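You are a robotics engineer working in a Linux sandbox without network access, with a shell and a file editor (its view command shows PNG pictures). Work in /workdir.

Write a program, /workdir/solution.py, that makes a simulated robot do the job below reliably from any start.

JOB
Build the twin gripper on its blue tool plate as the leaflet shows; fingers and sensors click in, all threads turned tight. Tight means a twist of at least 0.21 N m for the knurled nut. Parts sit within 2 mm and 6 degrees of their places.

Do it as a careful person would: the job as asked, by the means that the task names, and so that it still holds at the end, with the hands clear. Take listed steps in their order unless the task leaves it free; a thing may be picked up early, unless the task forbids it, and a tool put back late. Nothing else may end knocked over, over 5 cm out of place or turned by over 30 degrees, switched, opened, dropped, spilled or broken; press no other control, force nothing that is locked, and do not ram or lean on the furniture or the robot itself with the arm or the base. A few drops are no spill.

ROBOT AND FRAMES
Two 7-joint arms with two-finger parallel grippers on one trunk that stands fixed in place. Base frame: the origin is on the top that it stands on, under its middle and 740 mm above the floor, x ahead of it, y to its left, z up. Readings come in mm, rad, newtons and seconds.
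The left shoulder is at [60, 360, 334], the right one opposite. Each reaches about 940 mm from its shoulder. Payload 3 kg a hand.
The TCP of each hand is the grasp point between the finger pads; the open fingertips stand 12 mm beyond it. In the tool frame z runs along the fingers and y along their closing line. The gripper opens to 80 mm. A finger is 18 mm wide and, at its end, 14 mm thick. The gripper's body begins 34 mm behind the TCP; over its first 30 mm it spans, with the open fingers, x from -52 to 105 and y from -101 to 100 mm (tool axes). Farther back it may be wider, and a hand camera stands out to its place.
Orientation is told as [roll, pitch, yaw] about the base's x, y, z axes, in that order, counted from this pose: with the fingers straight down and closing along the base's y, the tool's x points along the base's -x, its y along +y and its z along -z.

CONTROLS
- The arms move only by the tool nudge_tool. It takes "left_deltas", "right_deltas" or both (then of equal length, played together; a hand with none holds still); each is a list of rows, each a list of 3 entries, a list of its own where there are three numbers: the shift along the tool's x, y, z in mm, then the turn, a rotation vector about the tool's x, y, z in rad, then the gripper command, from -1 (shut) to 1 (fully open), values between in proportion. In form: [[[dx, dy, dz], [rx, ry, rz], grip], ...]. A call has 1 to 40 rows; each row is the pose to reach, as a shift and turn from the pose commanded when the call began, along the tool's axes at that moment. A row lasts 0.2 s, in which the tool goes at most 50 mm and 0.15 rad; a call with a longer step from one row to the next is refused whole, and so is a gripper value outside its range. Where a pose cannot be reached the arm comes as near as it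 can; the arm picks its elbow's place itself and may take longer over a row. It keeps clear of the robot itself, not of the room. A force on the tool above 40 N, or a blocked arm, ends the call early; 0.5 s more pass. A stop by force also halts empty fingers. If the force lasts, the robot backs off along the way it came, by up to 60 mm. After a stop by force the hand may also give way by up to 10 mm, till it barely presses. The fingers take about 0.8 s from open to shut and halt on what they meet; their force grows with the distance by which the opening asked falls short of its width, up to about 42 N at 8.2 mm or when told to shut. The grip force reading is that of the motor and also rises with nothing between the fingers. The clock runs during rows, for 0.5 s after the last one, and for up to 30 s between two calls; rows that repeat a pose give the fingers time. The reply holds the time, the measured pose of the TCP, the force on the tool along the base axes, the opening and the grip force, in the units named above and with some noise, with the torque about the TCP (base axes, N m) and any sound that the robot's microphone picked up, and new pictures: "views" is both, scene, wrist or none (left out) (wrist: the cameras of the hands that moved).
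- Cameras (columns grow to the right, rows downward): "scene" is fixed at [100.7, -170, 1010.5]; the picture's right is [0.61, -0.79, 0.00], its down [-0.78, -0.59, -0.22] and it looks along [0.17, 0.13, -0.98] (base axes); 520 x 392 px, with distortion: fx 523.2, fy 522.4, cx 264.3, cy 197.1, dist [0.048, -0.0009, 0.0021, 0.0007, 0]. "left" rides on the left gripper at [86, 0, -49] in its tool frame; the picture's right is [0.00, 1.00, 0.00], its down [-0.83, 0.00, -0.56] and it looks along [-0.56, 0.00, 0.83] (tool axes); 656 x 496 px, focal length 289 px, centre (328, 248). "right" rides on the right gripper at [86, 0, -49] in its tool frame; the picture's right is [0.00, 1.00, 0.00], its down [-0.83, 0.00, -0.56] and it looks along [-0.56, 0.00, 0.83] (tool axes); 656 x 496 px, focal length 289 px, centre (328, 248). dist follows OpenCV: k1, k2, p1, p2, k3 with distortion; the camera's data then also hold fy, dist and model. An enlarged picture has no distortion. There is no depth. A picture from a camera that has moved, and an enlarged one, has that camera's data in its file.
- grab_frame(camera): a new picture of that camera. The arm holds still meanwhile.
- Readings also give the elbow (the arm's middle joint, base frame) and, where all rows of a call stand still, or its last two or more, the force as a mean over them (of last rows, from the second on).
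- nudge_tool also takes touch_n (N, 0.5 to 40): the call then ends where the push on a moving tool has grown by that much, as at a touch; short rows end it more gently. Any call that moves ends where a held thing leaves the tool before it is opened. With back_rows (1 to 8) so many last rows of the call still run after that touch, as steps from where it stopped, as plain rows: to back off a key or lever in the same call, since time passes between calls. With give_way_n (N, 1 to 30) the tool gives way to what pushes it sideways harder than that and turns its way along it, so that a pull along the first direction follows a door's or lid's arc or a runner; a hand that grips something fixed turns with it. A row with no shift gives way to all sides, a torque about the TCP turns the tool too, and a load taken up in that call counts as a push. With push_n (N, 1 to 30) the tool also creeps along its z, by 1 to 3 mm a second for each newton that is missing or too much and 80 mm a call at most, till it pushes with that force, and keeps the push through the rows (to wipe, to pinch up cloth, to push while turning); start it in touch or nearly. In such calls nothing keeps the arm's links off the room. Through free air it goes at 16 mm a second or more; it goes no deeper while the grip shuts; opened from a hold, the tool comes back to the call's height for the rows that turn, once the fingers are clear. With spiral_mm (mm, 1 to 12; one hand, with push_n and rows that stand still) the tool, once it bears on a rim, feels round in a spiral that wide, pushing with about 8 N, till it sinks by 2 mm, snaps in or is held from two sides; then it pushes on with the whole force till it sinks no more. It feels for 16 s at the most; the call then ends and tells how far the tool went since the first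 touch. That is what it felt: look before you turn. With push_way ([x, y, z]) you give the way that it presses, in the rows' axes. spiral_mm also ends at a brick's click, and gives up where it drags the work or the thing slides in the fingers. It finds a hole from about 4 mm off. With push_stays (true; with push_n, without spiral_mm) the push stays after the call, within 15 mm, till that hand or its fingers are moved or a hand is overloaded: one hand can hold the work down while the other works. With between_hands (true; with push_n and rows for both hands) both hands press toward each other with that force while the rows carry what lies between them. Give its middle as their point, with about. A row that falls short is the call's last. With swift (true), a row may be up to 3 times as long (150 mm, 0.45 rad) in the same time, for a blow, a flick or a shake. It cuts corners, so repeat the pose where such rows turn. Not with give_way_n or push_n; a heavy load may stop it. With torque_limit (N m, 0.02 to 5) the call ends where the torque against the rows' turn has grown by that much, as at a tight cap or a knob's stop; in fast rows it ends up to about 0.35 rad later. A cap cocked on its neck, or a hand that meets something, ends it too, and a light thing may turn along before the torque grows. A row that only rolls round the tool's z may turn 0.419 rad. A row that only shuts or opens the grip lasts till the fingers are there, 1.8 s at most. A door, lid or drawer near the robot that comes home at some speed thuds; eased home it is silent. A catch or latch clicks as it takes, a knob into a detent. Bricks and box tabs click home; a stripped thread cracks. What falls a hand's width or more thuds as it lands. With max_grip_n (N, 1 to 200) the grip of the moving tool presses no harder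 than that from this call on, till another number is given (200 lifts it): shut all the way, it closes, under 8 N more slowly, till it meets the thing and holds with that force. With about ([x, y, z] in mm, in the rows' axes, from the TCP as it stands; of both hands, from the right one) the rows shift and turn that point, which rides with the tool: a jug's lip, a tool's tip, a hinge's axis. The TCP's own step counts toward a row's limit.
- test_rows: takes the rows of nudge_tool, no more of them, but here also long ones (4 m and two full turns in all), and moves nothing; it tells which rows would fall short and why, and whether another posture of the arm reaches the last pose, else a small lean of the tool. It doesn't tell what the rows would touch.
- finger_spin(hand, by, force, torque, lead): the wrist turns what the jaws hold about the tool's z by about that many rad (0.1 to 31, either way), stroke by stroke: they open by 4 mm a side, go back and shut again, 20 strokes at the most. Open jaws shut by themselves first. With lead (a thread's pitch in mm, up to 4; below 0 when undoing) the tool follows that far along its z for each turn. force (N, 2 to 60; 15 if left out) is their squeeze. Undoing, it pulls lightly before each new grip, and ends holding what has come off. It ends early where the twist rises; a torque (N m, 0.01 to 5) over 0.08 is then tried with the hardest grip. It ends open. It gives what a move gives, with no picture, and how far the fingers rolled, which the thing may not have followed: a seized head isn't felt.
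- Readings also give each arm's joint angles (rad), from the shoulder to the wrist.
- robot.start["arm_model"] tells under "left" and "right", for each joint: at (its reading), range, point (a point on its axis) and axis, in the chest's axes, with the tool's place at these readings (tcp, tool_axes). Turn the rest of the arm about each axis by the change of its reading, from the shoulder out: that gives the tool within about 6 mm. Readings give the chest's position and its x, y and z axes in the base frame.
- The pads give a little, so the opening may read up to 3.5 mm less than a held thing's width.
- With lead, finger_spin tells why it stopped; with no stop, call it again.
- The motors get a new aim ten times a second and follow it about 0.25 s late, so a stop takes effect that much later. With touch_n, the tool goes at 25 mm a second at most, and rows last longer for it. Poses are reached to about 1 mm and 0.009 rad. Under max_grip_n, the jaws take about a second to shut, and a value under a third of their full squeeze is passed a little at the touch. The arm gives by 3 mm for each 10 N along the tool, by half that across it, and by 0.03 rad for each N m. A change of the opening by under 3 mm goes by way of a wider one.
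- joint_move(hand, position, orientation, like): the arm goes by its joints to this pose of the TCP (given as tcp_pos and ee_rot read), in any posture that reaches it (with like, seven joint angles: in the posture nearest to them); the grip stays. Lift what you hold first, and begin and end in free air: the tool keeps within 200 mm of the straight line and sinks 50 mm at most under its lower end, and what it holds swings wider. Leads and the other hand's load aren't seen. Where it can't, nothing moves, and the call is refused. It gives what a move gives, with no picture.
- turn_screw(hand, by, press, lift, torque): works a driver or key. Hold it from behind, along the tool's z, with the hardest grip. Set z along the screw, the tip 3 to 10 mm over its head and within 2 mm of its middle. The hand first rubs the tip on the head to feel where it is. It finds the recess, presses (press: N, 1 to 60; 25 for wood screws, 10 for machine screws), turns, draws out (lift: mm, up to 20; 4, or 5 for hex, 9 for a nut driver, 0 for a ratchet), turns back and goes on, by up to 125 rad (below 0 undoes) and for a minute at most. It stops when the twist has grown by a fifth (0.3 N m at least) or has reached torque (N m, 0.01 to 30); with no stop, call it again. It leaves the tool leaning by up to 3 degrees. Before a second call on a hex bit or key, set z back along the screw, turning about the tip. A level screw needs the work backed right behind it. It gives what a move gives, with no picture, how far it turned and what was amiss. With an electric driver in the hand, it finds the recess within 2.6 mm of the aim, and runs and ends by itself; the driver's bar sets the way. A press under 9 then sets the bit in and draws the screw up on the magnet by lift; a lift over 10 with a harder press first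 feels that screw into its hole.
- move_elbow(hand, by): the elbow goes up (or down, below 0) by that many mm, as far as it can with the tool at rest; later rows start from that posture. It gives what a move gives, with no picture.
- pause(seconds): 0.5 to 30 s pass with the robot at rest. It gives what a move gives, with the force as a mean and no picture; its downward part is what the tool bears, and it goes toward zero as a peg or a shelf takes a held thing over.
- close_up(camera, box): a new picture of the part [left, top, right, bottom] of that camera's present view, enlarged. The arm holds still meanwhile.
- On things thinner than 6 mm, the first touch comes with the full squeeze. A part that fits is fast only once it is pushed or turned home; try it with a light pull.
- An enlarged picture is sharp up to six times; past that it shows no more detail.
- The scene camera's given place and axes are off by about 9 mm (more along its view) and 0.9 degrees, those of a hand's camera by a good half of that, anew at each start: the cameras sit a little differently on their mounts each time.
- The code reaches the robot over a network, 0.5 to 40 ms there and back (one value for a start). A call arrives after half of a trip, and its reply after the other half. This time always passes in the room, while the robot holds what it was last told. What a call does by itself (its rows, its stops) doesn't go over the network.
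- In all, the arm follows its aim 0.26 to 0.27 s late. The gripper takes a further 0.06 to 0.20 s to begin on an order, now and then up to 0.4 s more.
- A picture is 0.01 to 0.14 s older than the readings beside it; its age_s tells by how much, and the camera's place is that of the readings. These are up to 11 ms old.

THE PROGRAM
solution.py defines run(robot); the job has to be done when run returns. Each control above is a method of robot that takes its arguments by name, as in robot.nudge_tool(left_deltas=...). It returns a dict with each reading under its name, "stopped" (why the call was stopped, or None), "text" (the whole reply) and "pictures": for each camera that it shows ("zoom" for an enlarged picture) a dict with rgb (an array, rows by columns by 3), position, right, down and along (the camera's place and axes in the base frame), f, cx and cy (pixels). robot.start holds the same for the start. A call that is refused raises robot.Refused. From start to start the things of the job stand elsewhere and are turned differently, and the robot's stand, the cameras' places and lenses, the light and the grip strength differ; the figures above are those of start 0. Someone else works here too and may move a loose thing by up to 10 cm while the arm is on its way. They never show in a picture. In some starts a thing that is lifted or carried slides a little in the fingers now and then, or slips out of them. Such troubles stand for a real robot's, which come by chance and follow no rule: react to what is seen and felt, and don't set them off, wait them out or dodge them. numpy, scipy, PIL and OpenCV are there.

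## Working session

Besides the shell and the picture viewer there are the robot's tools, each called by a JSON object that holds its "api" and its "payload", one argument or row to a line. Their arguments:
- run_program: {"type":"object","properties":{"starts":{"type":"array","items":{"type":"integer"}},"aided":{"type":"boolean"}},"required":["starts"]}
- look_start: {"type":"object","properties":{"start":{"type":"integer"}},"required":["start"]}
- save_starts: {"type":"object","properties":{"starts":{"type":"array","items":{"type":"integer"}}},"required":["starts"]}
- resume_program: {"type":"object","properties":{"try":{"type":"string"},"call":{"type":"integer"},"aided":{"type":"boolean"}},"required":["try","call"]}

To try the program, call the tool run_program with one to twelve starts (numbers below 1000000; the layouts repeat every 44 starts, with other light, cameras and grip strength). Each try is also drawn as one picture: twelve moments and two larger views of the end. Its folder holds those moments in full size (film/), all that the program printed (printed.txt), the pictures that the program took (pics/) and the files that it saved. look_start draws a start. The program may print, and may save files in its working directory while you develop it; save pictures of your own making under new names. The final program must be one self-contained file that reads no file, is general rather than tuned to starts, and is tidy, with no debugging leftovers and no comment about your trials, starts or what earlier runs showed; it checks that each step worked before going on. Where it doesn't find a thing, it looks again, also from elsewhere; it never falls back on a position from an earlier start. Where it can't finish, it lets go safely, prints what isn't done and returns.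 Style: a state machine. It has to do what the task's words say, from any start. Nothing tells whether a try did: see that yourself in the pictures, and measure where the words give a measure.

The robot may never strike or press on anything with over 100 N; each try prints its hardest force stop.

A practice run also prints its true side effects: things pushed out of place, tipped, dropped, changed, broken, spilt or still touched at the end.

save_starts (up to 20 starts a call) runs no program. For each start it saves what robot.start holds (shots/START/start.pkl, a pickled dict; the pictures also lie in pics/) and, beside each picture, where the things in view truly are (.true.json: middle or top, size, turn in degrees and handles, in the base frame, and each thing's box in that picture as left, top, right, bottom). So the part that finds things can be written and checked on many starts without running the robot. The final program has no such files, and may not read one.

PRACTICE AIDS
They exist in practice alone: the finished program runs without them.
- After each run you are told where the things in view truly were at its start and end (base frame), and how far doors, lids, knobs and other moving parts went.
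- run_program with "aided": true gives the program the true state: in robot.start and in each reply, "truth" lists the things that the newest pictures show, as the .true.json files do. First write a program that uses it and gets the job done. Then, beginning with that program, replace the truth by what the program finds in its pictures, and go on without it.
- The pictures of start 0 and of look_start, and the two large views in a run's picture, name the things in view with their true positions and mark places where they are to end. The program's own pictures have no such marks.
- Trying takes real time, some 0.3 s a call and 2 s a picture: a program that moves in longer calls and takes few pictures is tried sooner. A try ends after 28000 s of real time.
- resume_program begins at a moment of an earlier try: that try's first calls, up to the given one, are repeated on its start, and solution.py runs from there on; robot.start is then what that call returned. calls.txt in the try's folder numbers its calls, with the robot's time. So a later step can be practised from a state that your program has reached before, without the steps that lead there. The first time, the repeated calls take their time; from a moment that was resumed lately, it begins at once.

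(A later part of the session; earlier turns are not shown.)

```bash
cd /workdir; cat src/e_arm.py src/f_search.py
```

```text
# ---------------------------------------------------------------- one arm

class Arm:
    """Moves one arm and keeps its readings."""
    APART = 22.0  # what the robot keeps between its own links; half of it for the hand
    STYLES = [(0, 0, 1.0)] + [(sign * swivel, sign * flip, share) for sign in SIDES  # third joint, fifth joint, merit
                              for swivel, flip, share in ((0.7, 0, 0.9), (0, 1.2, 0.45), (0, 2.3, 0.3))]

    def __init__(self, robot, side):
        self.robot, self.side = robot, side
        self.kinematics = Kinematics(robot.start, side)
        self.other = None
        self.dice = np.random.default_rng(0)
        self.mount = np.eye(4)      # the hand camera's true pose in its reported one
        self.mat_colour = MAT_COLOUR
        self.load = NO_POINTS  # points of what the fingers hold, in the tool frame
        self.bias = np.eye(4)       # the tool's pose as the camera's place gives it, against the readings
        self.shunned = []           # postures that led to trouble
        self.snaps = 0              # how many clicks the microphone has heard
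        self.read(robot.start)
        self.aim = self.pose
        self.opening = self.width

    def read(self, reply):
        self.pose = (self.bias @ shift(*reply[f'{self.side}_tcp_pos'])
                     @ turn(Rotation.from_euler('xyz', reply[f'{self.side}_ee_rot']).as_rotvec()) @ DOWN)
        self.joints = np.array(reply[f'{self.side}_joint angles'])
        self.force = np.array(reply[f'{self.side}_force'])
        self.moment = np.array(reply[f'{self.side}_moment'])
        self.width = reply[f'{self.side}_grip_width']
        self.squeeze = reply[f'{self.side}_grasp_force']
        self.stopped = reply['stopped']
        self.text = reply['text']
        self.snaps += any(line.startswith('heard') and 'snap' in line for line in self.text.splitlines())

    # -- planning

    def other_balls(self, joints):
        """Balls that cover the other arm and its hand in a posture, and their radii."""
        other = self.other.kinematics
        hand = carry(other.forward(joints[None])[0][0], [(30, y, -60) for y in (-60, 0, 60)])
        return np.vstack([other.balls(joints[None])[0], hand]), np.r_[Kinematics.RADII, 85, 85, 85]

    def hand_room(self, poses, relief, opening, others):
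        """The hand's clearance from the table, the things on it and the other arm."""
        hand = carry(poses, hand_points(opening))
        return np.min([relief.clearance(hand), 10 * (hand[..., 2].min(1) - 1), hand[:, -len(HAND_POINTS):, 2].min(1) - 2,
                       gap_to_balls(hand[:, ::3], 0, *others) - self.APART / 2], axis=0)

    def arm_room(self, joints, relief, others):
        """The clearance of the arm's links, and that of the hand from the arm's own foot."""
        balls, radii = self.kinematics.balls(joints), Kinematics.RADII
        trunk, wrist, links = Kinematics.TRUNK, Kinematics.WRIST, slice(Kinematics.TRUNK.stop, None)
        skin = (balls[:, links, None] + radii[links, None, None] * BALL).reshape(len(joints), -1, 3)
        hand = carry(self.kinematics.forward(joints)[0], HAND_POINTS[::3])
        return np.min([relief.clearance(skin),
                       gap_to_balls(balls[:, links], radii[links], *others) - self.APART,
                       gap_to_balls(balls[:, wrist], radii[wrist], balls[:, trunk], radii[trunk]) - self.APART,
                       gap_to_balls(hand, 0, balls[:, trunk], radii[trunk]) - self.APART / 2], axis=0)

    def postures(self, poses, relief, opening, rise=0.0):
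        """For each pose its best posture, that posture after a rise, and their merit (zero: none)."""
        poses, kinematics = np.reshape(poses, (-1, 4, 4)), self.kinematics
        raised, others = shift(z=rise) @ poses, self.other_balls(Kinematics.PARKED)
        best, merit, hand_room = np.zeros((2, len(poses), 7)), np.zeros(len(poses)), np.zeros(len(poses))
        reach = np.linalg.norm((carry(poses, [-210 * Z])[:, 0] - kinematics.shoulder)[:, :2], axis=1)
        for todo in np.array_split(np.flatnonzero(reach < 790), len(poses) // 400 + 1):
            hand_room[todo] = self.hand_room(poses[todo], relief, opening, others)
        for swivel, flip, share in self.STYLES:
            todo = np.flatnonzero((hand_room >= 2) & (merit < 0.9 * share * np.sqrt(ramp(hand_room, 0, 20)))
                                  & (reach < (350 if flip else 790)))
            if len(todo):
                low, reached = kinematics.solve(poses[todo], kinematics.seeds(poses[todo], swivel, flip))
                todo, low = todo[reached], low[reached]
            if len(todo):
                high, reached = kinematics.solve(raised[todo], low)
                slack = np.minimum(kinematics.slack(low), kinematics.slack(high))
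                room = np.min([hand_room[todo], self.arm_room(low, relief, others), self.arm_room(high, relief, others)], 0)
                value = share * np.sqrt(ramp(room, 0, 20) * ramp(slack, 0, Kinematics.SLACK))
                for posture in self.shunned:
                    off = abs(high - posture)
                    value *= np.where(off.max(1) < 0.25, 0.3, np.where(off[:, :5].max(1) < 0.2, 0.7, 1.0))
                better = reached & (slack > 0.1) & (room >= 2) & (value > merit[todo])
                merit[todo[better]] = value[better]
                best[:, todo[better]] = low[better], high[better]
        return best[0], best[1], merit

    def room(self, joints, relief):
        """The clearance of the arm, the hand and its load in each posture."""
        poses, others = self.kinematics.forward(joints)[0], self.other_balls(self.other.joints)
        rooms = [self.hand_room(poses, relief, round(self.width), others), self.arm_room(joints, relief, others)]
        if len(self.load):
            rooms.append(relief.clearance(carry(poses, self.load)))
        return np.maximum(np.min(rooms, axis=0), -50)

    def leg_room(self, start, end, relief):
        """The least clearance on the way from one posture to another; near its ends it need only grow."""
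        room = self.room(np.linspace(start, end, int(abs(end - start).max() / 0.04) + 2), relief)
        growth = 1.5 * np.arange(len(room)) - 0.5
        return room[room < np.minimum(room[0] + growth, room[-1] + growth[::-1])].min(initial=np.inf)

    def waypoints(self, goal, relief):
        """The present posture, the goal, postures straight above these, and roomy ones scattered between them."""
        kinematics, ends = self.kinematics, np.array([self.joints, goal])
        poses, points = kinematics.forward(ends)[0], [ends]
        for height in (140, 190, 250, 330):
            lower = poses[:, 2, 3] < height - 15
            poses[lower, 2, 3] = height
            tops, reached = kinematics.solve(poses, ends)
            points.append(tops[lower & reached])
        vias = ends[0] + self.dice.uniform(0.1, 0.9, (100, 1)) * (ends[1] - ends[0])
        vias[:, :4] += self.dice.normal(0, (0.2, 0.2, 0.35, 0.25), (100, 4))
        vias[:, 5] = np.pi - vias[:, 1] - vias[:, 3]
        poses = kinematics.forward(vias)[0]
        poses[:, :3, 3] = np.clip(poses[:, :3, 3], (250, -750, 180), (500, 750, 400))
        vias, reached = kinematics.solve(poses, vias)
        points = np.vstack(points + [vias[reached & (kinematics.slack(vias) > 0.12)]])
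        return np.vstack([ends, points[2:][self.room(points, relief)[2:] > 5][:36]])

    def route(self, goal, relief, refused):
        """The shortest way to a posture that leaves enough room and avoids the refused legs; empty if there is none."""
        if self.room(goal[None], relief)[0] < -10:
            return []
        points, rooms = self.waypoints(goal, relief), {}
        lengths = np.linalg.norm((points[:, None] - points) * (1, 1, 1, 1, 0.5, 0.5, 0.3), axis=2) + 0.3
        for start, end in refused:
            lengths[np.ix_(abs(points - start).max(1) < 0.3, abs(points - end).max(1) < 0.3)] = np.inf
        for wanted in (13, 6, 1):
            costs = lengths.copy()
            for _ in range(300):
                _, following = csgraph.dijkstra(costs.T, indices=1, return_predecessors=True)
                stops = [0]
                while following[stops[-1]] >= 0:
                    stops.append(following[stops[-1]])
                for leg in itertools.pairwise(stops):
                    if leg not in rooms:
                        rooms[leg] = self.leg_room(*points[list(leg)], relief)
                    if rooms[leg] < wanted:
                        costs[leg] = np.inf
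                        break
                else:
                    if stops[-1] == 1:
                        return list(points[stops[1:]])
                    break
        return []

    # -- moving

    def travel(self, goal, relief):
        """Goes to a posture; where the robot refuses one route, by another."""
        refused = []
        for _ in range(3):
            route = self.route(goal, relief, refused)
            if not route and not self.rise_above(200):
                break
            for joints in route:
                start = self.joints
                if not self.jump(joints):
                    refused += [(start, joints), (self.joints, joints)]
                    break
                if joints is route[-1]:
                    return
        self.shunned.append(goal)
        raise NoWay(f'no free way for the {self.side} arm')

    def jump(self, joints, splits=3):
        """Goes straight by the joints, in parts if the robot would not follow that way; tells whether it arrived."""
        poses = self.kinematics.forward(np.linspace(self.joints, joints, 13))[0]
        path = poses[:, :3, 3]
        chord = np.linspace(path[0], path[-1], len(path))
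        if np.linalg.norm(path - chord, axis=1).max() < 175 and path[:, 2].min() > chord[:, 2].min() - 40:
            angles = Rotation.from_matrix((poses[-1] @ DOWN)[:3, :3]).as_euler('xyz')
            with contextlib.suppress(self.robot.Refused):
                self.read(self.robot.joint_move(hand=self.side, position=path[-1].tolist(),
                                                orientation=angles.tolist(), like=joints.tolist()))
                self.aim = self.pose
                if self.stopped:
                    raise Trouble(self.stopped)
                return True
        return splits > 0 and self.jump((self.joints + joints) / 2, splits - 1) and self.jump(joints, splits - 1)

    def park(self, relief):
        off = abs(self.joints - Kinematics.PARKED)
        if off[[1, 3, 5]].max() > 0.1 or off[[0, 2]].sum() > 0.5:
            self.travel(Kinematics.PARKED, relief)

    def play(self, rows, **options):
        """Runs rows of a pose, as six numbers from the present aim, and an opening; tells whether all ran."""
        deltas = [[way[:3].tolist(), way[3:].tolist(), opening / 40 - 1] for way, opening in rows]
        try:
            self.read(self.robot.nudge_tool(**{f'{self.side}_deltas': deltas}, **options))
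        except self.robot.Refused as refusal:
            raise NoWay(f'the {self.side} arm refused to move: {refusal}') from refusal
        way, self.opening = rows[-1]
        done = not self.stopped and 'out of reach' not in self.text
        if self.stopped and "row's line" in self.stopped and np.linalg.norm(way[:3]) > 0.1:
            gone = untwist(inverse(self.aim) @ self.pose)[:3]
            self.aim = self.aim @ twist(way * (gone @ way[:3]) / (way[:3] @ way[:3]))
        else:
            self.aim = self.aim @ twist(way) if done and 'push_n' not in options else self.pose
        return done

    def move(self, goal=None, opening=None, step=40.0, roll=0.14, rest=0, **options):
        """Moves the tool in a straight line, by rows of at most the given step and roll, and then rests."""
        way = np.zeros(6) if goal is None else untwist(inverse(self.aim) @ goal)
        opening = self.opening if opening is None else float(np.clip(opening, 0, 80))
        count = int(np.clip(np.ceil(max(np.linalg.norm(way[:3]) / step, np.linalg.norm(way[3:]) / roll)), 1, 40 - rest))
        return self.play([(way * min(1.0, (i + 1) / count), opening) for i in range(count + rest)], **options)

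    def wind(self, stroke, shut, wide, **options):
        """Turns what is between the fingers clockwise by as many strokes as one call holds; ends open."""
        rolls = [angle * np.r_[0, 0, 0, Z] for angle in spread(0, stroke, 0.4)]
        rows = [(way, shut) for way in rolls + rolls[-1:]] + [(way, wide) for way in rolls[::-1] + rolls[:1]]
        return self.play(rows * (40 // len(rows)), **options)

    def rise(self, height, **options):
        return self.move(shift(z=height) @ self.aim, **options)

    def rise_above(self, level):
        """Rises till no point of the hand or its load is under the level; tells whether it had to."""
        lack = level - carry(self.pose, np.vstack([hand_points(round(self.width)), self.load]))[:, 2].min()
        if lack > 5:
            self.rise(lack, step=20)
        return lack > 5

    def ease(self):
        """Gives way until the hand barely presses on anything."""
        for _ in range(3):
            if np.linalg.norm(self.force) > 3.5:
                self.move(shift(*self.force * (0.12, 0.12, 0.25)) @ self.aim, rest=1)

    def pause(self):
        self.read(self.robot.pause(seconds=0.5))

    # -- looking

    def camera(self, tool):
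        return tool @ CAMERA @ self.mount

    def look(self, at=None, zoom=1.0, past_load=False):
        """A picture from the hand's camera, enlarged round a point if one is given."""
        if at is None:
            reply = self.robot.grab_frame(camera=self.side)
        else:
            seen = carry(inverse(self.camera(self.pose)), [at])[0]
            half = PICTURE / 2 / zoom
            middle = np.clip(PICTURE / 2 + FOCAL * seen[:2] / seen[2], half, PICTURE - half)
            box = np.r_[middle - half, middle + half].round().astype(int).tolist()
            reply = self.robot.close_up(camera=self.side, box=box)
        view = View(reply['pictures'][self.side if at is None else 'zoom'], self, past_load)
        self.bias = shift(*(view.tool - self.pose)[:3, 3]) @ self.bias
        self.aim = self.pose = view.tool
        return view


# ---------------------------------------------------------------- finding things

FOUND, PLAIN = 0.6, 0.74  # the ratings from which a thing counts as seen, and as plainly seen


@dataclass(eq=False)
class Thing:
    kind: Kind
    pose: np.ndarray
    rating: float = 0.0

    @property
    def middle(self):
        return carry(self.pose, [self.kind.middle])[0]

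    @property
    def points(self):
        return carry(self.pose, self.kind.points)

    @property
    def plain(self):
        """Whether it was clearly seen, and stands or lies squarely on the table."""
        return self.rating > PLAIN and any(abs(self.pose[2] - rest[2]).max() < 0.01 for rest in self.kind.rests)

    def overlap(self, other):
        """The share of the smaller thing that is inside the larger one."""
        if np.linalg.norm(self.middle - other.middle) > self.kind.radius + other.kind.radius:
            return 0.0
        small, large = sorted((self, other), key=lambda thing: thing.kind.radius)
        return large.kind.holds(carry(inverse(large.pose), small.points), 0.3).mean()


def rate(kind, pose, views, others=()):
    """How well the pictures bear out a thing at a pose: about 0.8 if it is there, None if it is hidden."""
    edges = np.concatenate([view.edge_support(kind, pose, others) for view in views])
    paints = np.concatenate([view.paint_support(kind, pose, others) for view in views])
    if len(edges) < 20 or len(paints) < 4:
        return None
    return float(np.sqrt(max(edges.mean(), 0) * paints.mean()))


def refine(thing, views, others=(), freedom=(3, 3, 0, 0, 0, 0.15), reaches=(3, 2, 1.2, 1)):
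    """The thing shifted and turned about its middle, within the freedom, to fit the pictures."""
    middle = thing.middle
    free = np.flatnonzero(freedom)

    def model(numbers, _=None):
        six = np.zeros(6)
        six[free] = numbers
        return shift(*middle) @ twist(six) @ shift(*-middle) @ thing.pose

    views = [view for view in views if view.sees(carry(thing.pose, thing.kind.coarse)).any()]
    if not views:
        return Thing(thing.kind, thing.pose)
    pose = model(fit(thing.kind, views, model, np.array(freedom)[free], reaches, others))
    return Thing(thing.kind, pose, rate(thing.kind, pose, views, others) or 0.0)


class Volume:
    """The mean of what several pictures show at each point of a grid above the table."""
    LEVEL = 4.0
    LEVELS = 33
    BORDER = 56  # cells
    FULL = 16    # the whole number that stands for one in the maps

    def __init__(self, views, low, high):
        first, last = (np.array(Relief.cells(np.array(corner))) for corner in (low, high))
        self.window = tuple(slice(a, b) for a, b in zip(first, last))
        self.places = np.dstack([place[self.window] for place in Relief.places()])
        self.shape = self.places.shape[:2]
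        self.views, self.layers = views, {}

    def paint(self, name, height):
        inner = slice(self.BORDER, -self.BORDER)
        return self.layer(round(height / self.LEVEL))[PAINTS.index(name), inner, inner] / self.FULL

    def layer(self, level):
        if level not in self.layers:
            self.layers[level] = self.make_layer(level)
        return self.layers[level]

    def make_layer(self, level):
        """One map for each paint and two for the edges, with a blank border."""
        points = np.dstack([self.places, np.full(self.shape, level * self.LEVEL)])
        total, count = np.zeros(self.shape + (len(PAINTS) + 2,), np.float32), np.zeros(self.shape, np.float32)
        for view in self.views:
            pixels = view.project(points)
            seen = cv2.erode(sample(view.free, pixels), np.ones((3, 3), np.uint8))
            paints, edges = sample(view.paints, pixels) / np.float32(255), edge_field(sample(view.tone, pixels), 0.35)
            total += np.dstack([paints, edges]) * seen[..., None]
            count += seen
        maps = np.moveaxis(np.rint(self.FULL * total / (count[..., None] + 0.2)), -1, 0).astype(np.int16)
        return np.pad(maps, ((0, 0), (self.BORDER,) * 2, (self.BORDER,) * 2))

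    def gather(self, points, channels, weights):
        """For a thing at each place, the weighted sum of the maps at its samples."""
        cells = np.rint(points / (Relief.CELL, Relief.CELL, self.LEVEL)).astype(int)
        cells = np.clip(cells + (self.BORDER, self.BORDER, 0), 0, (2 * self.BORDER, 2 * self.BORDER, self.LEVELS - 1))
        total = np.zeros(self.shape, np.int16)
        for (i, j, level), channel, weight in zip(cells, channels, np.rint(self.FULL * weights).astype(np.int16)):
            if weight:
                total += weight * self.layer(int(level))[channel, i:i + self.shape[0], j:j + self.shape[1]]
        return total / np.float32(self.FULL ** 2)

    def match(self, pose, edges, patches):
        """For each place how well a thing with these samples would fit there."""
        points, (dx, dy, _) = carry(pose, edges[:, :3]), pose[:3, :3] @ edges[:, 3:].T
        channels = np.repeat([len(PAINTS), len(PAINTS) + 1], len(edges))
        along = self.gather(np.vstack([points, points]), channels, np.r_[dx ** 2 - dy ** 2, -2 * dx * dy])
        painted = self.gather(carry(pose, patches[:, :3]), patches[:, 6].astype(int), np.ones(len(patches)))
        return np.maximum(along, 0) * painted / np.float32(len(edges) * len(patches))

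    def candidates(self, kind, rest, count):
        """The likeliest poses for a thing that rests in the given way, by what shows of it from above."""
        upright = kind.rounded and abs(rest[2, 2]) > 0.99
        poses = [turn(yaw * Z) @ rest for yaw in circle(1 if upright else int(np.clip(kind.radius, 16, 60)) // 2 * 2)]
        eye = carry(inverse(rest), [3000 * Z])[0]
        edges, patches = kind.visible_edges(eye), kind.visible_patches(eye)
        best, best_pose = np.zeros(self.shape, np.float32), np.zeros(self.shape, np.uint8)
        for number, pose in enumerate(poses):
            scores = self.match(pose, edges[::len(edges) // 90 + 1], patches[::len(patches) // 50 + 1])
            best_pose[scores > best] = number
            np.maximum(best, scores, out=best)
        peaks = np.argwhere((best == cv2.dilate(best, np.ones((7, 7), np.uint8))) & (best > 0.04))
        peaks = sorted(map(tuple, peaks), key=lambda peak: -best[peak])[:count]
        return [Thing(kind, shift(*self.places[peak]) @ poses[best_pose[peak]], np.sqrt(best[peak])) for peak in peaks]
```

```bash
cd /workdir; cat src/g_scene.py
```

```text
# ---------------------------------------------------------------- what is on the table

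@dataclass(eq=False)
class Slot:
    """Where one part belongs."""
    step: int       # in the leaflet
    kind: Kind
    place: tuple    # of the seated part, in the plate's frame
    depth: float    # how far the part goes in after it reaches the rim
    started: bool = False  # a part is in it, but not known to be home
    filled: bool = False
    twists: int = 0        # how often its nut has been turned hard

    def __str__(self):
        return f'the {self.kind.name} on the {"left" if self.place[0] < 0 else "right"}'


def leaflet():
    """The parts in the leaflet's order; the plate's label is at -y."""
    return [Slot(step, kind, (52 * side + x, y, z), depth)
            for step, kind, (x, y, z), depth in (
                (2, BUSH, (0, 12, 3), 9), (3, BODY, (0, 12, 12), 15), (4, NUT, (0, -42, 20), 7),
                (5, SENSOR, (0, 47, 4), 8), (6, VEE, (-12.5, 12, 61), 9), (6, FLAT, (12.5, 12, 61), 9))
            for side in SIDES]


class Scene:
    """The plate with what is fitted to it, the loose parts and the fixtures."""
    AREA = (20, -880), (620, 460)
    ANY_WAY = (3, 3, 5, 0.15, 0.15, 0.15), (5, 3, 2, 1.2, 1)  # the freedom and the reaches of a fit that may lift and tip

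    def __init__(self):
        self.slots = leaflet()
        self.plate = None
        self.loose, self.stands = [], []
        self.fixtures = self.headroom()
        self.open_mat = None
        self.doubt = None         # a place where things are not as expected
        self.dragged = np.eye(4)  # how far the robot has moved the plate, in the plate's own frame

    @staticmethod
    def headroom(*edge):
        """A relief that covers anything which may stand on the table."""
        relief = Relief.of_room(*edge)
        x, _ = Relief.places()
        np.maximum(relief.heights, np.where(x > 40, np.clip(1.75 * (x - 470), 125, 270), Relief.NOTHING),
                   out=relief.heights)
        return relief

    @property
    def things(self):
        return [self.plate] * bool(self.plate) + self.loose + self.stands

    def others(self, thing):
        return [other for other in self.things if other is not thing]

    def relief(self, *without):
        relief = Relief(self.fixtures.heights)
        for thing in self.things:
            if thing not in without:
                relief.add(thing.points)
        for slot in self.slots:
            if slot.started and slot not in without:
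                relief.add(carry(shift(z=slot.depth) @ self.seat(slot), slot.kind.points))
        return relief

    def cover(self, height=60):
        """The relief with all of the table taken as filled to a height, since things may have been moved."""
        return Relief(np.maximum(self.relief().heights, np.where(Relief.places()[0] > 40, height, Relief.NOTHING)))

    def due(self):
        """The open slots of the leaflet's next step."""
        step = min((slot.step for slot in self.slots if not slot.filled), default=None)
        return [slot for slot in self.slots if slot.step == step and not slot.filled]

    def seat(self, slot):
        return self.plate.pose @ shift(*slot.place)

    @contextlib.contextmanager
    def plate_at(self, pose):
        """Supposes for a while that the plate lay elsewhere."""
        before, self.plate.pose = self.plate.pose, pose
        yield
        self.plate.pose = before

    def mark(self, slot, filled):
        """Notes a slot's state; the plate's shape takes in the parts on it."""
        slot.filled, slot.started = filled, False
        shapes = [shape.moved(np.array(slot.place)) for slot in self.slots if slot.filled for shape in slot.kind.shapes]
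        self.plate.kind = Kind(PLATE.name, PLATE.shapes + shapes, step=PLATE.step)

    def missing(self, kind):
        """How many parts of a kind are still needed but not known."""
        return (sum(slot.kind is kind and not (slot.filled or slot.started) for slot in self.slots)
                - sum(thing.kind is kind for thing in self.loose))

    def rough_plate(self, views):
        """The largest blue patch on the table as a pose, or None."""
        volume = Volume(views, *self.AREA)
        blue = ndimage.binary_opening(volume.paint('blue', 12) > 0.4, np.ones((7, 7)))
        labels, count = ndimage.label(ndimage.binary_fill_holes(blue))
        sizes = np.bincount(labels[labels > 0], minlength=count + 1)
        if sizes.max() * Relief.CELL ** 2 < 9000:
            return None
        middle, size, angle = cv2.minAreaRect(volume.places[labels == sizes.argmax()].astype(np.float32))
        return shift(*middle) @ turn(np.radians(angle + 90 * (size[0] < size[1])) * Z)

    def calibrate(self, arm, views, rough):
        """Finds how a hand's camera sits on its mount, and the plate with it; tells whether that worked."""
        results = []
        for start in (rough, rough @ turn(np.pi * Z)):
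            def plate(numbers):
                return start @ twist([*numbers[6:8], 0, 0, 0, numbers[8]])

            def as_seen(numbers, view):
                return view.pose @ inverse(twist(numbers[:6])) @ inverse(view.pose) @ plate(numbers)

            arm.mount = np.eye(4)
            numbers = fit(PLATE, views, as_seen, [6, 6, 12, 0.015, 0.015, 0.015, 8, 8, 0.06],
                          [18, 14, 10, 8, 5, 3, 2, 1.2, 1, 1])
            arm.mount = twist(numbers[:6])
            results.append((Thing(PLATE, plate(numbers), rate(PLATE, plate(numbers), views) or 0.0), arm.mount))
        best, arm.mount = max(results, key=lambda result: result[0].rating)
        if best.rating > FOUND:
            self.plate = best
        return best.rating > FOUND

    def find_stands(self, volume):
        for kind in (FINGER_STAND, SENSOR_STAND):
            found = [refine(guess, volume.views, self.things) for guess in volume.candidates(kind, kind.rests[0], 4)]
            found = [stand for stand in found if stand.rating > FOUND
                     and all(stand.overlap(thing) < 0.2 for thing in self.things)]
            self.stands += sorted(found, key=lambda stand: -stand.rating)[:1]

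    def in_hole(self, kind, seat, depth, views):
        """The part that may be in a hole, at the height at which it fits the pictures best."""
        return max((refine(Thing(kind, shift(z=height) @ seat), views, self.things,
                           (0.1, 0.1, 3, 0, 0, 0), (3, 2, 1, 0.7)) for height in spread(0, depth, 4)),
                   key=lambda thing: thing.rating)

    def search(self, volume, kinds=PARTS):
        """Looks for the missing parts in their slots, plainly on the table, then in any pose; returns the loose ones."""
        for slot in self.due():
            if self.missing(slot.kind) > 0 and not slot.started:
                slot.started = self.in_hole(slot.kind, self.seat(slot), slot.depth, volume.views).rating > 0.65
        found, known = [], len(self.loose)
        for finds, least in ((self.plain_finds, PLAIN), (self.odd_finds, FOUND - 0.05)):
            found += [thing for kind in kinds if self.missing(kind) > 0 for thing in finds(kind, volume)]
            for thing in sorted(found, key=lambda thing: -thing.rating):
                if thing.rating > least and self.missing(thing.kind) > 0 and self.has_room(thing):
                    self.loose.append(thing)
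        return self.loose[known:]

    def plain_finds(self, kind, volume):
        """What looks like such a part lying flat on the table, or a little raised if that fits clearly better."""
        for guess in [guess for rest in kind.rests for guess in volume.candidates(kind, rest, 4) if self.has_room(guess)]:
            flat = refine(guess, volume.views, self.things)
            if flat.rating > FOUND:
                raised = refine(flat, volume.views, self.things, *self.ANY_WAY)
                yield raised if raised.rating > flat.rating + 0.04 and raised.points[:, 2].min() > -1.5 else flat

    def odd_finds(self, kind, volume):
        """What looks like such a part leaning on something or lying on top of it."""
        relief, tried = self.relief(), []
        parts = self.loose + [Thing(slot.kind, self.seat(slot)) for slot in self.slots if slot.filled or slot.started]
        alike = [part for part in parts if part.kind is kind or (kind is BUSH and part.kind in CLICKING)]

        def possible(thing):
            """Whether it rests on something, and is more than the image of a known part behind it."""
            lowest, middle = thing.points[:, 2].min(), thing.middle
            return (self.has_room(thing) and lowest > -4 and min(lowest, relief.clearance(thing.points, (14,))) < 10
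                    and sum(view.sees([middle])[0] * (1 if view.sees(2 * middle[None] - view.eye, alike)[0] else -1)
                            for view in volume.views) > 0)

        def likeliest(things):
            return filter(possible, sorted(things, key=lambda thing: -thing.rating))

        hints = likeliest(guess for height in (0, 10, 20, 36, 70)[:5 if kind in CLICKING else 3] for rest in kind.rests
                          for guess in volume.candidates(kind, shift(z=height) @ rest, 6))
        hints = (hint for hint in hints if all(np.linalg.norm((hint.middle - old) * (1, 1, 0.3)) > 15 for old in tried))
        for hint in itertools.islice(hints, 3):
            tried.append(hint.middle)
            near = Volume(volume.views, hint.middle[:2] - kind.radius - 16, hint.middle[:2] + kind.radius + 16)
            guesses = likeliest(guess for attitude in kind.attitudes for rise in (-7, 0, 7)
                                for guess in near.candidates(kind, shift(z=hint.middle[2] + rise) @ attitude, 1))
            for thing in likeliest(refine(guess, volume.views, self.things, *self.ANY_WAY)
                                   for guess in itertools.islice(guesses, 14)):
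                yield Thing(kind, thing.pose, thing.rating - 0.02)  # so free a fit is flattered
                if thing.rating > PLAIN and self.missing(kind) == 1:
                    return

    def track(self, views, focus=None, held=()):
        """Checks the things in view; fits the one in focus anew, and forgets those that are gone."""
        for thing in [thing for thing in self.things if thing is focus or thing not in self.stands]:
            others = self.others(thing) + list(held)
            corners, share = carry(thing.pose, thing.kind.coarse), 0.6 if thing in self.loose else 0.1
            near = [view for view in views if view.scale(thing.middle) > 0.7 and view.sees(corners, others).mean() > share]
            rating = rate(thing.kind, thing.pose, near, others) if near else None
            enough = np.clip(thing.rating - 0.12, FOUND - 0.12, FOUND) if thing in self.loose else FOUND
            if rating is None or (thing is not focus and rating > enough):
                continue
            seen = refine(thing, near, others)
            if seen.rating < PLAIN:
                wider = refine(thing, near, others, (8, 8, 0, 0, 0, 0.2), (12, 8, 5, 3, 2, 1.2, 1))
                seen = wider if wider.rating > seen.rating + 0.03 else seen
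            if seen.rating > enough:
                thing.pose, thing.rating = seen.pose, seen.rating
            elif thing not in self.stands and (thing is focus or seen.rating < enough - 0.15):
                self.lose(thing)

    def lose(self, thing):
        self.doubt = thing.middle
        if thing is self.plate:
            self.plate.rating = 0.0
        elif thing in self.loose:
            self.loose.remove(thing)

    def find_plate(self, volume):
        """Looks for the plate after it has been moved."""
        found = [refine(Thing(guess.kind, pose), volume.views, (), (6, 6, 0, 0, 0, 0.08), (10, 6, 3, 2, 1.2, 1))
                 for guess in volume.candidates(self.plate.kind, np.eye(4), 3)
                 for pose in (guess.pose, guess.pose @ turn(np.pi * Z))]
        for seen in found:
            if seen.rating > max(FOUND, self.plate.rating):
                self.plate.pose, self.plate.rating = seen.pose, seen.rating

    def has_room(self, thing):
        """Whether a thing can be there; it may stick in one of the plate's holes."""
        in_the_open = self.open_mat is None or self.open_mat[Relief.cells(thing.middle)]
        return in_the_open and all(thing.overlap(other) < (0.45 if other is self.plate and thing.kind is BUSH else 0.2)
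                                   for other in self.things)

    def map_fixtures(self, volume):
        """Takes what is neither mat nor a known thing for a fixture: in front a leaflet, else nearly as tall as long."""
        x, y = np.moveaxis(volume.places, -1, 0)
        mat = volume.paint('mat', 0)
        known = Relief()
        for thing in self.things:
            known.add(thing.points)
        edge = y[ndimage.binary_opening(mat > 0.5, np.ones((9, 9)))].min()
        on_table = y > edge
        unknown = (mat < 0.15) & on_table & (x > 150) & (known.widen(4)[volume.window] < 0)
        unknown = ndimage.binary_opening(np.pad(unknown, 11, 'edge'), np.ones((21, 21)))[11:-11, 11:-11]
        behind_front = Relief.CELL * np.cumsum(ndimage.maximum_filter1d(unknown & (x > 440), 21, axis=1), axis=0)
        patches = ndimage.label(unknown)[0]
        lengths = [0] + [Relief.CELL * max(patches[box].shape) for box in ndimage.find_objects(patches)]
        tops = np.clip(0.87 * np.take(lengths, patches), 73, 110)
        heights = np.where(unknown, np.where(x > 440, np.minimum(2 * behind_front + 8, 270), tops), Relief.NOTHING)
        self.fixtures = self.headroom(edge)
        self.fixtures.heights[volume.window] = np.maximum(Relief.of_room(edge).heights[volume.window], heights)
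        self.open_mat = np.zeros(Relief.SIZE, bool)
        self.open_mat[volume.window] = on_table & ~unknown
```

```bash
cd /workdir; cat src/h_plan.py
```

```text
# ---------------------------------------------------------------- planning

@dataclass(eq=False)
class Grasp:
    pose: np.ndarray  # of the tool, in the part's frame
    width: float
    merit: float

    @property
    def lean(self):
        """The angle between the fingers and the part's axis."""
        return np.arccos(np.clip(-self.pose[2, 2], -1, 1))


def finger_grips(side):
    return [((4 * side, 0, 31), Y, 16, 1.0), ((4 * side, 0, 44), Y, 16, 0.8), ((4 * side, 0, 42), X, 8, 0.6),
            ((2 * side, 0, 26.5), Z, 53, 0.5)]


GRIPS = {  # a point between the pads, their closing line, the part's width there and a merit
    BUSH: [((0, 0, 15.5), X, 12, 1.0), ((0, 0, 9.5), Z, 19, 0.5)],
    BODY: [((0, 0, 34), Y, 28, 1.0), ((0, 0, 34), X, 46, 0.9), ((0, 0, 43), Y, 28, 0.3), ((0, 0, 43), X, 46, 0.3),
           ((0, 0, 29), Z, 58, 0.5)],
    NUT: [((0, 0, 13), X, 28, 1.0), ((0, 0, 9), X, 28, 0.3), ((0, 0, 8), Z, 16, 0.5)],
    SENSOR: [((0, 0, 42), X, 14, 1.0), ((0, 0, 50), X, 14, 0.8), ((0, 0, 29), Z, 58, 0.5)],
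    VEE: finger_grips(1), FLAT: finger_grips(-1)}


@functools.cache
def grasps(kind):
    """The ways to hold a part, from all round each closing line and more or less deep in the fingers."""
    found = []
    for point, axis, width, merit in GRIPS[kind]:
        approach, count = (X, 1 if kind.rounded else 12) if axis is Z else (-Z, 48)
        for sign, angle, (back, share) in itertools.product(
                (1,) if kind.rounded and axis is X else SIDES, circle(count), ((7, 1.0), (9.5, 0.7), (12, 0.4), (14.3, 0.2))):
            frame = np.eye(4)
            frame[:3, :3] = np.c_[cross(sign * axis, approach), sign * axis, approach]
            pose = shift(*point) @ frame @ turn(angle * Y) @ shift(z=-back)
            points = carry(inverse(pose), kind.points)
            on_pads = points[(abs(points[:, 0]) < 8) & (abs(points[:, 2] - 2.5) < 8), 1]
            if (min((side * on_pads > width / 2 - 1).sum() for side in SIDES) > 3
                    and not any(box.holds(points, 3).any() for box in HAND)
                    and not any(box.holds(points).any() for box in finger_boxes(width + 0.5))):
                found.append(Grasp(pose, width, merit * share))
    return found


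@functools.cache
def upright_grasps(kind):
    return [grasp for grasp in grasps(kind) if grasp.lean < 0.01]


def spins(kind, pose):
    """The poses that are the same as the given one for a part of this kind."""
    return [pose @ turn(angle * Z) for angle in circle(24 if kind.rounded else 1)]


def workable(tool, opening):
    """Whether the fingers close on the level and the hand stays off the table."""
    if abs(tool[2, 1]) > 0.12 or tool[2, 2] > -0.25:
        return False
    fingers, hand = (min((box.corners @ tool[2, :3]).min() for box in boxes) + tool[2, 3]
                     for boxes in (finger_boxes(opening), HAND))
    return fingers > 1.2 and hand > 4


def squared(pose, grasp, skew):
    """The pose into which a part turns as fingers shut on it that are level and skew by an angle."""
    tool = pose @ grasp.pose
    middle = carry(tool, [7 * Z])[0]
    to_level = np.arcsin(np.clip(tool[2, 1], -0.45, 0.45)) * unit(cross(Z, tool[:3, 1]))
    return shift(*middle) @ turn(skew * Z) @ turn(to_level) @ shift(*-middle) @ pose


def letting_go(kind, rest, grasp, leeways=(0.0, 0.14, 0.27)):
    """How to leave a part resting as given: a pose of that rest and the tilt from which it settles into it, or None."""
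    for leeway in (0.0,) if kind in CLICKING and rest is kind.rests[0] else leeways:
        for pose in spins(kind, rest)[::6]:
            tilted = turn(leeway * unit(cross(Z, (pose @ grasp.pose)[:3, 2]))) @ pose
            tilted[2, 3] -= carry(tilted, kind.coarse)[:, 2].min() * (leeway > 0)
            if workable(tilted @ grasp.pose, grasp.width + 13):
                return pose, inverse(pose) @ tilted
    return None


@dataclass(eq=False)
class Pick:
    thing: Thing
    arm: Arm
    grasp: Grasp
    pose: np.ndarray   # the thing's, as the grasp sees it
    opening: float
    hover: np.ndarray  # the arm's posture above it
    merit: float


@dataclass(eq=False)
class Place:
    pose: np.ndarray      # where the part is to be
    hover: np.ndarray
    merit: float
    holder: Thing = None  # the plate or a stand; none for a place on the mat
    slot: Slot = None     # on the plate
    stroke: float = 0.0   # how far a nut can be turned there in one go
    askew: np.ndarray = None  # on the mat: how the part is held, in that pose's frame, when it is let go

    @property
    def depth(self):
        return self.slot.depth if self.slot else 9.0


NO_MOVE = 0.0, None, None  # a move is a merit, a pick and a place


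class Planner:
    """Decides which part to take next, with which arm and grasp, and where to put it."""
    HOVER = 75.0   # how far above its work an arm begins
    RELEASE = 7.0  # how far the fingers open to let go
    GOOD = 0.05    # a merit with which no better way is sought
    CRAMPED = 0.12  # the merit of a slot under which the plate had better be moved

    def __init__(self, scene, arms):
        self.scene, self.arms = scene, arms

    def picks(self, thing, relief, choice, styles=((13, 0, 1.0), (8, 0, 0.7))):
        """The best way to take a thing for each arm and grasp, the best first.

        A style tells how much wider the fingers open, how far the thing turns as they shut, and a merit.
        """
        found, poses = {}, spins(thing.kind, thing.pose)
        alone = Relief().add(thing.points)
        choice = [(grasp, pose) for grasp in choice for pose in poses[::1 if grasp.lean < 0.01 else 2]
                  if (pose @ grasp.pose)[2, 2] < -0.25 and abs((pose @ grasp.pose)[2, 1]) < (0.2 if thing.kind.rounded else 0.5)]
        for width, (gap, skew, share) in itertools.product({grip[2] for grip in GRIPS[thing.kind]}, styles):
            ways = [(grasp, squared(pose, grasp, skew)) for grasp, pose in choice if grasp.width == width]
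            ways = [(grasp, pose) for grasp, pose in ways if width + gap <= 80 and workable(pose @ grasp.pose, width + gap)]
            tools = np.array([pose @ grasp.pose for grasp, pose in ways]).reshape(-1, 4, 4)
            clear = np.flatnonzero(alone.clearance(carry(tools, hand_points(width + max(gap, 13))), (2,)) > 1)
            for arm in self.arms:
                _, hovers, merits = arm.postures(tools[clear], relief, width + gap, self.HOVER)
                for i, hover, merit in zip(clear, hovers, merits):
                    grasp, pose = ways[i]
                    merit *= share * grasp.merit * tools[i, 2, 2] ** 2 * (1 - 0.02 * abs(hover[6] + 0.8))
                    if merit > (found[arm, grasp].merit if (arm, grasp) in found else 0):
                        found[arm, grasp] = Pick(thing, arm, grasp, pose, width + gap, hover, merit)
        return sorted(found.values(), key=lambda pick: -pick.merit)

    def fitting(self, arm, grasp, slot, relief):
        """The best way to put a held part into its slot, or None."""
        plate, poses = self.scene.plate, np.array(spins(slot.kind, self.scene.seat(slot)))
        low, hovers, merits = arm.postures(poses @ grasp.pose, relief, grasp.width + self.RELEASE, self.HOVER)
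        strokes = np.zeros(len(poses))
        if slot.kind is NUT:
            merits, strokes = self.strokes(low, merits)
        rim = np.add([slot.place], (0, 0, slot.depth + 2))
        eyes = carry(inverse(plate.pose), (poses @ grasp.pose @ CAMERA)[:, :3, 3])
        merits = np.array([0.4 * merit if merit and plate.kind.blocks(rim, eye)[0] else merit for merit, eye in zip(merits, eyes)])
        best = merits.argmax()
        return Place(poses[best], hovers[best], merits[best], plate, slot, strokes[best]) if merits[best] > 0 else None

    def lies_on(self, thing, slot):
        """Whether a loose thing is where a slot's part has to go."""
        points = carry(inverse(self.scene.seat(slot)), thing.points)
        return any(slot.kind.holds(points - height * Z, 2.0).any() for height in (0, 15, 30))

    @staticmethod
    def strokes(postures, merits):
        """For each of a ring of postures the merit and the angle of a clockwise stroke from there."""
        pitch = 2 * np.pi / len(merits)
        joined = abs(postures - np.roll(postures, 1, axis=0)).max(1) < 1.5 * pitch
        least, best, angles = merits, np.zeros(len(merits)), np.zeros(len(merits))
        for steps in range(1, 7):
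            least = np.where(np.roll(joined, steps - 1), np.minimum(least, np.roll(merits, steps)), 0)
            value = least * (steps / 6) ** 0.8
            better = (value > best) & (steps > 1)
            best[better], angles[better] = value[better], steps * pitch
        return best, angles

    @staticmethod
    def viewpoints(arm, target, relief, tilts, ranges):
        """Postures from which a hand's camera looks at a point: each with its merit, its yaw and its range."""
        ways = list(itertools.product(circle(12), tilts, ranges))
        cameras = [shift(*target) @ turn(yaw * Z) @ DOWN @ turn(-tilt * Y) @ turn(np.pi / 2 * Z) @ shift(z=-length)
                   for yaw, tilt, length in ways]
        joints, _, merits = arm.postures(np.array(cameras) @ inverse(CAMERA), relief, round(arm.width))
        return [(merit, posture, yaw, length) for merit, posture, (yaw, _, length) in zip(merits, joints, ways) if merit > 0]

    def spots(self, relief):
        """Free places on the mat, well apart, the roomiest first."""
        x, y = Relief.places()
        free = self.scene.open_mat & (relief.widen(4) < 0)
        room = Relief.CELL * ndimage.distance_transform_edt(free)
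        room[(x < 150) | (x > 480) | (np.hypot(x - FOOT[0], abs(y) - FOOT[1]) < 200)] = 0
        spots = []
        while len(spots) < 12 and room.max() > 28:
            best = np.unravel_index(room.argmax(), room.shape)
            spots.append((x[best], y[best], room[best]))
            room[np.hypot(x - x[best], y - y[best]) < 80] = 0
        return spots

    def set_downs(self, arm, grasp, kind, rest, relief, spots):
        """The best ways to set a held part down, resting as given: one for each spot, and in the finger stand."""
        way = letting_go(kind, rest, grasp)
        if not way:
            return []
        pose, askew = way
        extent = np.linalg.norm(carry(rest, kind.points)[:, :2], axis=1).max()
        wobbly = kind in FINGERS and rest is kind.rests[0]
        choices = [([shift(x, y) @ turn(yaw * Z) @ pose for yaw in circle(12)], None,
                    min(1.0, 0.6 + room / 150) * (0.1 if wobbly else 1.0))
                   for x, y, room in spots if room > extent + 12]
        for stand in self.scene.stands:
            if wobbly and stand.kind is FINGER_STAND:
                holes = [stand.pose @ shift(x, y, 7) for x, y in HOLES]
                holes = [hole for hole in holes if relief.widen(14)[Relief.cells(hole[:3, 3])] < 18]
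                choices += [([hole @ turn(side * np.pi / 2 * Z) for hole in holes], stand, 1.0) for side in SIDES if holes]
        tools = np.reshape([pose for poses, _, _ in choices for pose in poses], (-1, 4, 4)) @ askew @ grasp.pose
        _, hovers, merits = arm.postures(tools, relief, grasp.width + 13, self.HOVER)
        places, first = [], 0
        for poses, holder, share in choices:
            best = merits[first:first + len(poses)].argmax()
            places.append(Place(poses[best], hovers[first + best], share * merits[first + best], holder, askew=askew))
            first += len(poses)
        return [place for place in places if place.merit > 0]

    def direct(self, thing, slots, relief):
        """The best way to take a part straight to one of the slots: its merit, a pick and a place."""
        best, slots = NO_MOVE, [slot for slot in slots if slot.kind is thing.kind]
        for lean, share in ((0.01, 1.0), (0.8, 0.4))[:1 if thing.kind is NUT else 2]:
            choice = [grasp for grasp in grasps(thing.kind) if grasp.lean <= lean and round(grasp.lean / 0.131) % 2 == 0]
            for pick, slot in itertools.product(self.picks(thing, relief, choice), slots):
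                if share * pick.merit > best[0]:
                    place = self.fitting(pick.arm, pick.grasp, slot, relief)
                    if place and share * pick.merit * place.merit > best[0]:
                        best = share * pick.merit * place.merit, pick, place
            if best[0] > 2 * self.GOOD:
                break
        return best

    def transfers(self, thing, relief, rests, keep_free=NO_POINTS):
        """Ways to take a thing and set it down elsewhere, the best first."""
        taken = self.scene.relief().add(keep_free)
        spots = self.spots(taken)
        for rest in rests:
            options = []
            exact, askew = ([grasp for grasp in grasps(thing.kind) if letting_go(thing.kind, rest, grasp, (leeway,))]
                            for leeway in (0.0, 0.27))
            skewed = [(24, skew, 0.3) for skew in (-0.45, -0.25, 0.25, 0.45) if abs(thing.pose[2, 2]) < 0.7]
            picks = (self.picks(thing, relief, exact) or self.picks(thing, relief, set(askew) - set(exact))
                     or self.picks(thing, relief, askew, skewed))
            for arm in self.arms:
                useful = [pick for pick in picks if pick.arm is arm]
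                options += [(pick.merit * place.merit, pick, place) for pick in useful[:3]
                            for place in self.set_downs(arm, pick.grasp, thing.kind, rest, relief, spots)]
            best = {}
            for option in sorted(options, key=lambda option: -option[0]):
                pose = option[2].pose
                best.setdefault(tuple(pose[:2, 0].round() if option[2].holder else pose[:2, 3] // 80), option)
            yield from list(best.values())[:8]

    def indirect(self, thing, slots, relief, stops):
        """The first move of a way to a slot with so many set-downs."""
        if stops == 0:
            return self.direct(thing, slots, relief)
        best = NO_MOVE
        rests = thing.kind.rests[:1] if stops == 1 else thing.kind.rests
        for merit, pick, place in itertools.islice(self.transfers(thing, relief, rests), 10):
            if merit > best[0]:
                merit *= min(1.0, 2 * self.indirect(Thing(thing.kind, place.pose), slots, relief, stops - 1)[0])
                best = max(best, (merit, pick, place), key=lambda option: option[0])
            if best[0] > 4 * self.GOOD:
                break
        return best

    def place_for(self, arm, pick, slot, held):
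        """A new place for a part that is already in the fingers: the slot if that works, else one to set it down."""
        kind, relief = pick.thing.kind, self.scene.relief()
        grasp = Grasp(inverse(held), pick.grasp.width, 1.0)
        options = [self.fitting(arm, grasp, slot, relief)] if slot else []
        for rest in kind.rests:
            if not any(options):
                options = self.set_downs(arm, grasp, kind, rest, relief, self.spots(relief))
        return max(filter(None, options), key=lambda option: option.merit, default=None)

    def reach_in(self, slot, relief):
        """The best way to get upright fingers round a part in its slot."""
        best = NO_MOVE
        for arm, grasp in itertools.product(self.arms, upright_grasps(slot.kind)):
            place = self.fitting(arm, grasp, slot, relief) if grasp.merit > best[0] else None
            if place and grasp.merit * place.merit > best[0]:
                best = grasp.merit * place.merit, Pick(Thing(slot.kind, place.pose), arm, grasp, place.pose,
                                                       grasp.width + self.RELEASE, place.hover, place.merit), place
        return best

    def access(self, slot):
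        """How well a hand gets at a slot once the parts before it are fitted, loose things aside."""
        scene = self.scene
        relief = scene.relief(slot, *scene.loose)
        for earlier in scene.slots[:scene.slots.index(slot)]:
            relief.add(carry(scene.seat(earlier), earlier.kind.points))
        return self.reach_in(slot, relief)[0]

    def plate_goals(self):
        """Poses close by to which the plate can slide, each with its track and the loose things on that."""
        scene, plate = self.scene, self.scene.plate
        fixed = scene.relief(plate, *scene.loose)
        offsets = [(0, 0)] + [(length * np.cos(angle), length * np.sin(angle)) for length in (22, 40) for angle in circle(12)]
        for yaw, offset in itertools.product((0, -0.35, 0.35), offsets):
            way = untwist(inverse(scene.dragged) @ shift(*offset) @ turn(yaw * Z))
            track = np.vstack([carry(plate.pose @ twist(share * way), PLATE.points[::3]) for share in (0.3, 0.65, 1)])
            if fixed.clearance(track, (4,)) > 0 and scene.open_mat[Relief.cells(track)].all():
                swept = Relief().add(track)
                yield plate.pose @ twist(way), track, [thing for thing in scene.loose if swept.clearance(thing.points, (6,)) < 0]

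    def drag(self, handles, goal):
        """The best way to slide the plate to a pose by one of the parts on it."""
        best = NO_MOVE
        with self.scene.plate_at(goal):
            relief = self.scene.relief()
            for slot, pick in handles:
                seat = self.scene.seat(slot)
                _, (hover,), (merit,) = pick.arm.postures(seat @ pick.grasp.pose, relief, pick.opening, self.HOVER)
                if abs(hover - pick.hover).max() < 0.8 and pick.merit * merit > best[0]:
                    best = pick.merit * merit, pick, Place(seat, hover, merit, self.scene.plate, slot)
        return best

    def shift_plate(self, due):
        """If some slots are cramped and it is time to see to them: a move toward a better place for the plate."""
        scene, best = self.scene, NO_MOVE
        access = {slot: self.access(slot) for slot in scene.slots if not slot.filled}
        if min(access.values()) > self.CRAMPED or any(access[slot] > self.CRAMPED for slot in due if slot.kind not in CLICKING):
            return best

        def ease(slot, merit):  # a nut can only be turned from straight above
            return np.clip(merit / (2 * self.CRAMPED), 0.003 if slot.kind is NUT else 0.1, 1)

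        handles = [(slot, pick) for slot in scene.slots if slot.filled and slot.kind is BODY
                   for pick in self.picks(Thing(BODY, scene.seat(slot)), scene.relief(), upright_grasps(BODY))]
        to_beat = 2.5 * np.prod([ease(*item) for item in access.items()])
        for goal, track, in_way in self.plate_goals() if handles else ():
            value = 0.3 ** len(in_way)
            with scene.plate_at(goal):
                for slot in sorted(access, key=access.get):
                    value *= ease(slot, self.access(slot)) if value > to_beat else 0
            move = self.drag(handles, goal) if value > to_beat else NO_MOVE
            if move[1] and in_way:
                move = self.move_aside(in_way[0], track)
            if move[1]:
                best, to_beat = move, 1.15 * value
        return best

    def move_aside(self, thing, keep_free, depth=2):
        """The best way to set a thing down elsewhere, or else a move that makes way for that."""
        scene = self.scene
        for move in self.transfers(thing, scene.relief(thing), thing.kind.rests, keep_free):
            return move
        for move in self.transfers(thing, scene.relief(*scene.loose), thing.kind.rests, keep_free) if depth else ():
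            return self.make_way(move, depth - 1)
        return NO_MOVE

    def make_way(self, move, depth=2):
        """A move that takes one of the loose things out of the way of the given move."""
        _, pick, place = move
        poses = np.array([pick.pose, place.pose])
        needed = np.vstack([*carry(poses @ pick.grasp.pose, hand_points(pick.opening)), carry(place.pose, pick.thing.kind.points)])
        for thing in self.scene.loose:
            if thing is not pick.thing and Relief().add(thing.points).clearance(needed) < 4:
                move = self.move_aside(thing, needed[needed[:, 2] < 70], depth)
                if move[1]:
                    return move
        return NO_MOVE

    def fetch(self, things, slots, without=()):
        """The best first move of one of the things toward one of the slots, with some others taken as gone."""
        best = NO_MOVE
        for stops, share in enumerate((1.0, 0.4, 0.2)):
            for thing in things:
                others = [other for other in self.scene.loose if other is not thing and other not in without]
                free = [slot for slot in slots if slot.kind is thing.kind
                        and not any(self.lies_on(other, slot) for other in others)]
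                if free:
                    merit, pick, place = self.indirect(thing, free, self.scene.relief(thing, *without), stops)
                    best = max(best, (share * merit, pick, place), key=lambda option: option[0])
            if best[0] > share * self.GOOD:
                break
        return best

    def moves(self, slots):
        """Moves that bring the job on, in the order in which they are wanted."""
        scene, started = self.scene, [slot for slot in slots if slot.started]
        yield self.shift_plate(started or slots)
        for slot in started:
            yield self.reach_in(slot, scene.relief(slot))
        slots = [slot for slot in slots if not slot.started]
        yield self.fetch(scene.loose, slots)
        for move in itertools.chain((self.reach_in(slot, scene.relief(slot, *scene.loose)) for slot in started),
                                    (self.fetch([thing], slots, scene.loose) for thing in scene.loose)):
            yield self.make_way(move) if move[1] else NO_MOVE

    def next_move(self, slots):
        """A pick and a place; both None if there is no way."""
        return next((move for move in self.moves(slots) if move[1]), NO_MOVE)[1:]
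```

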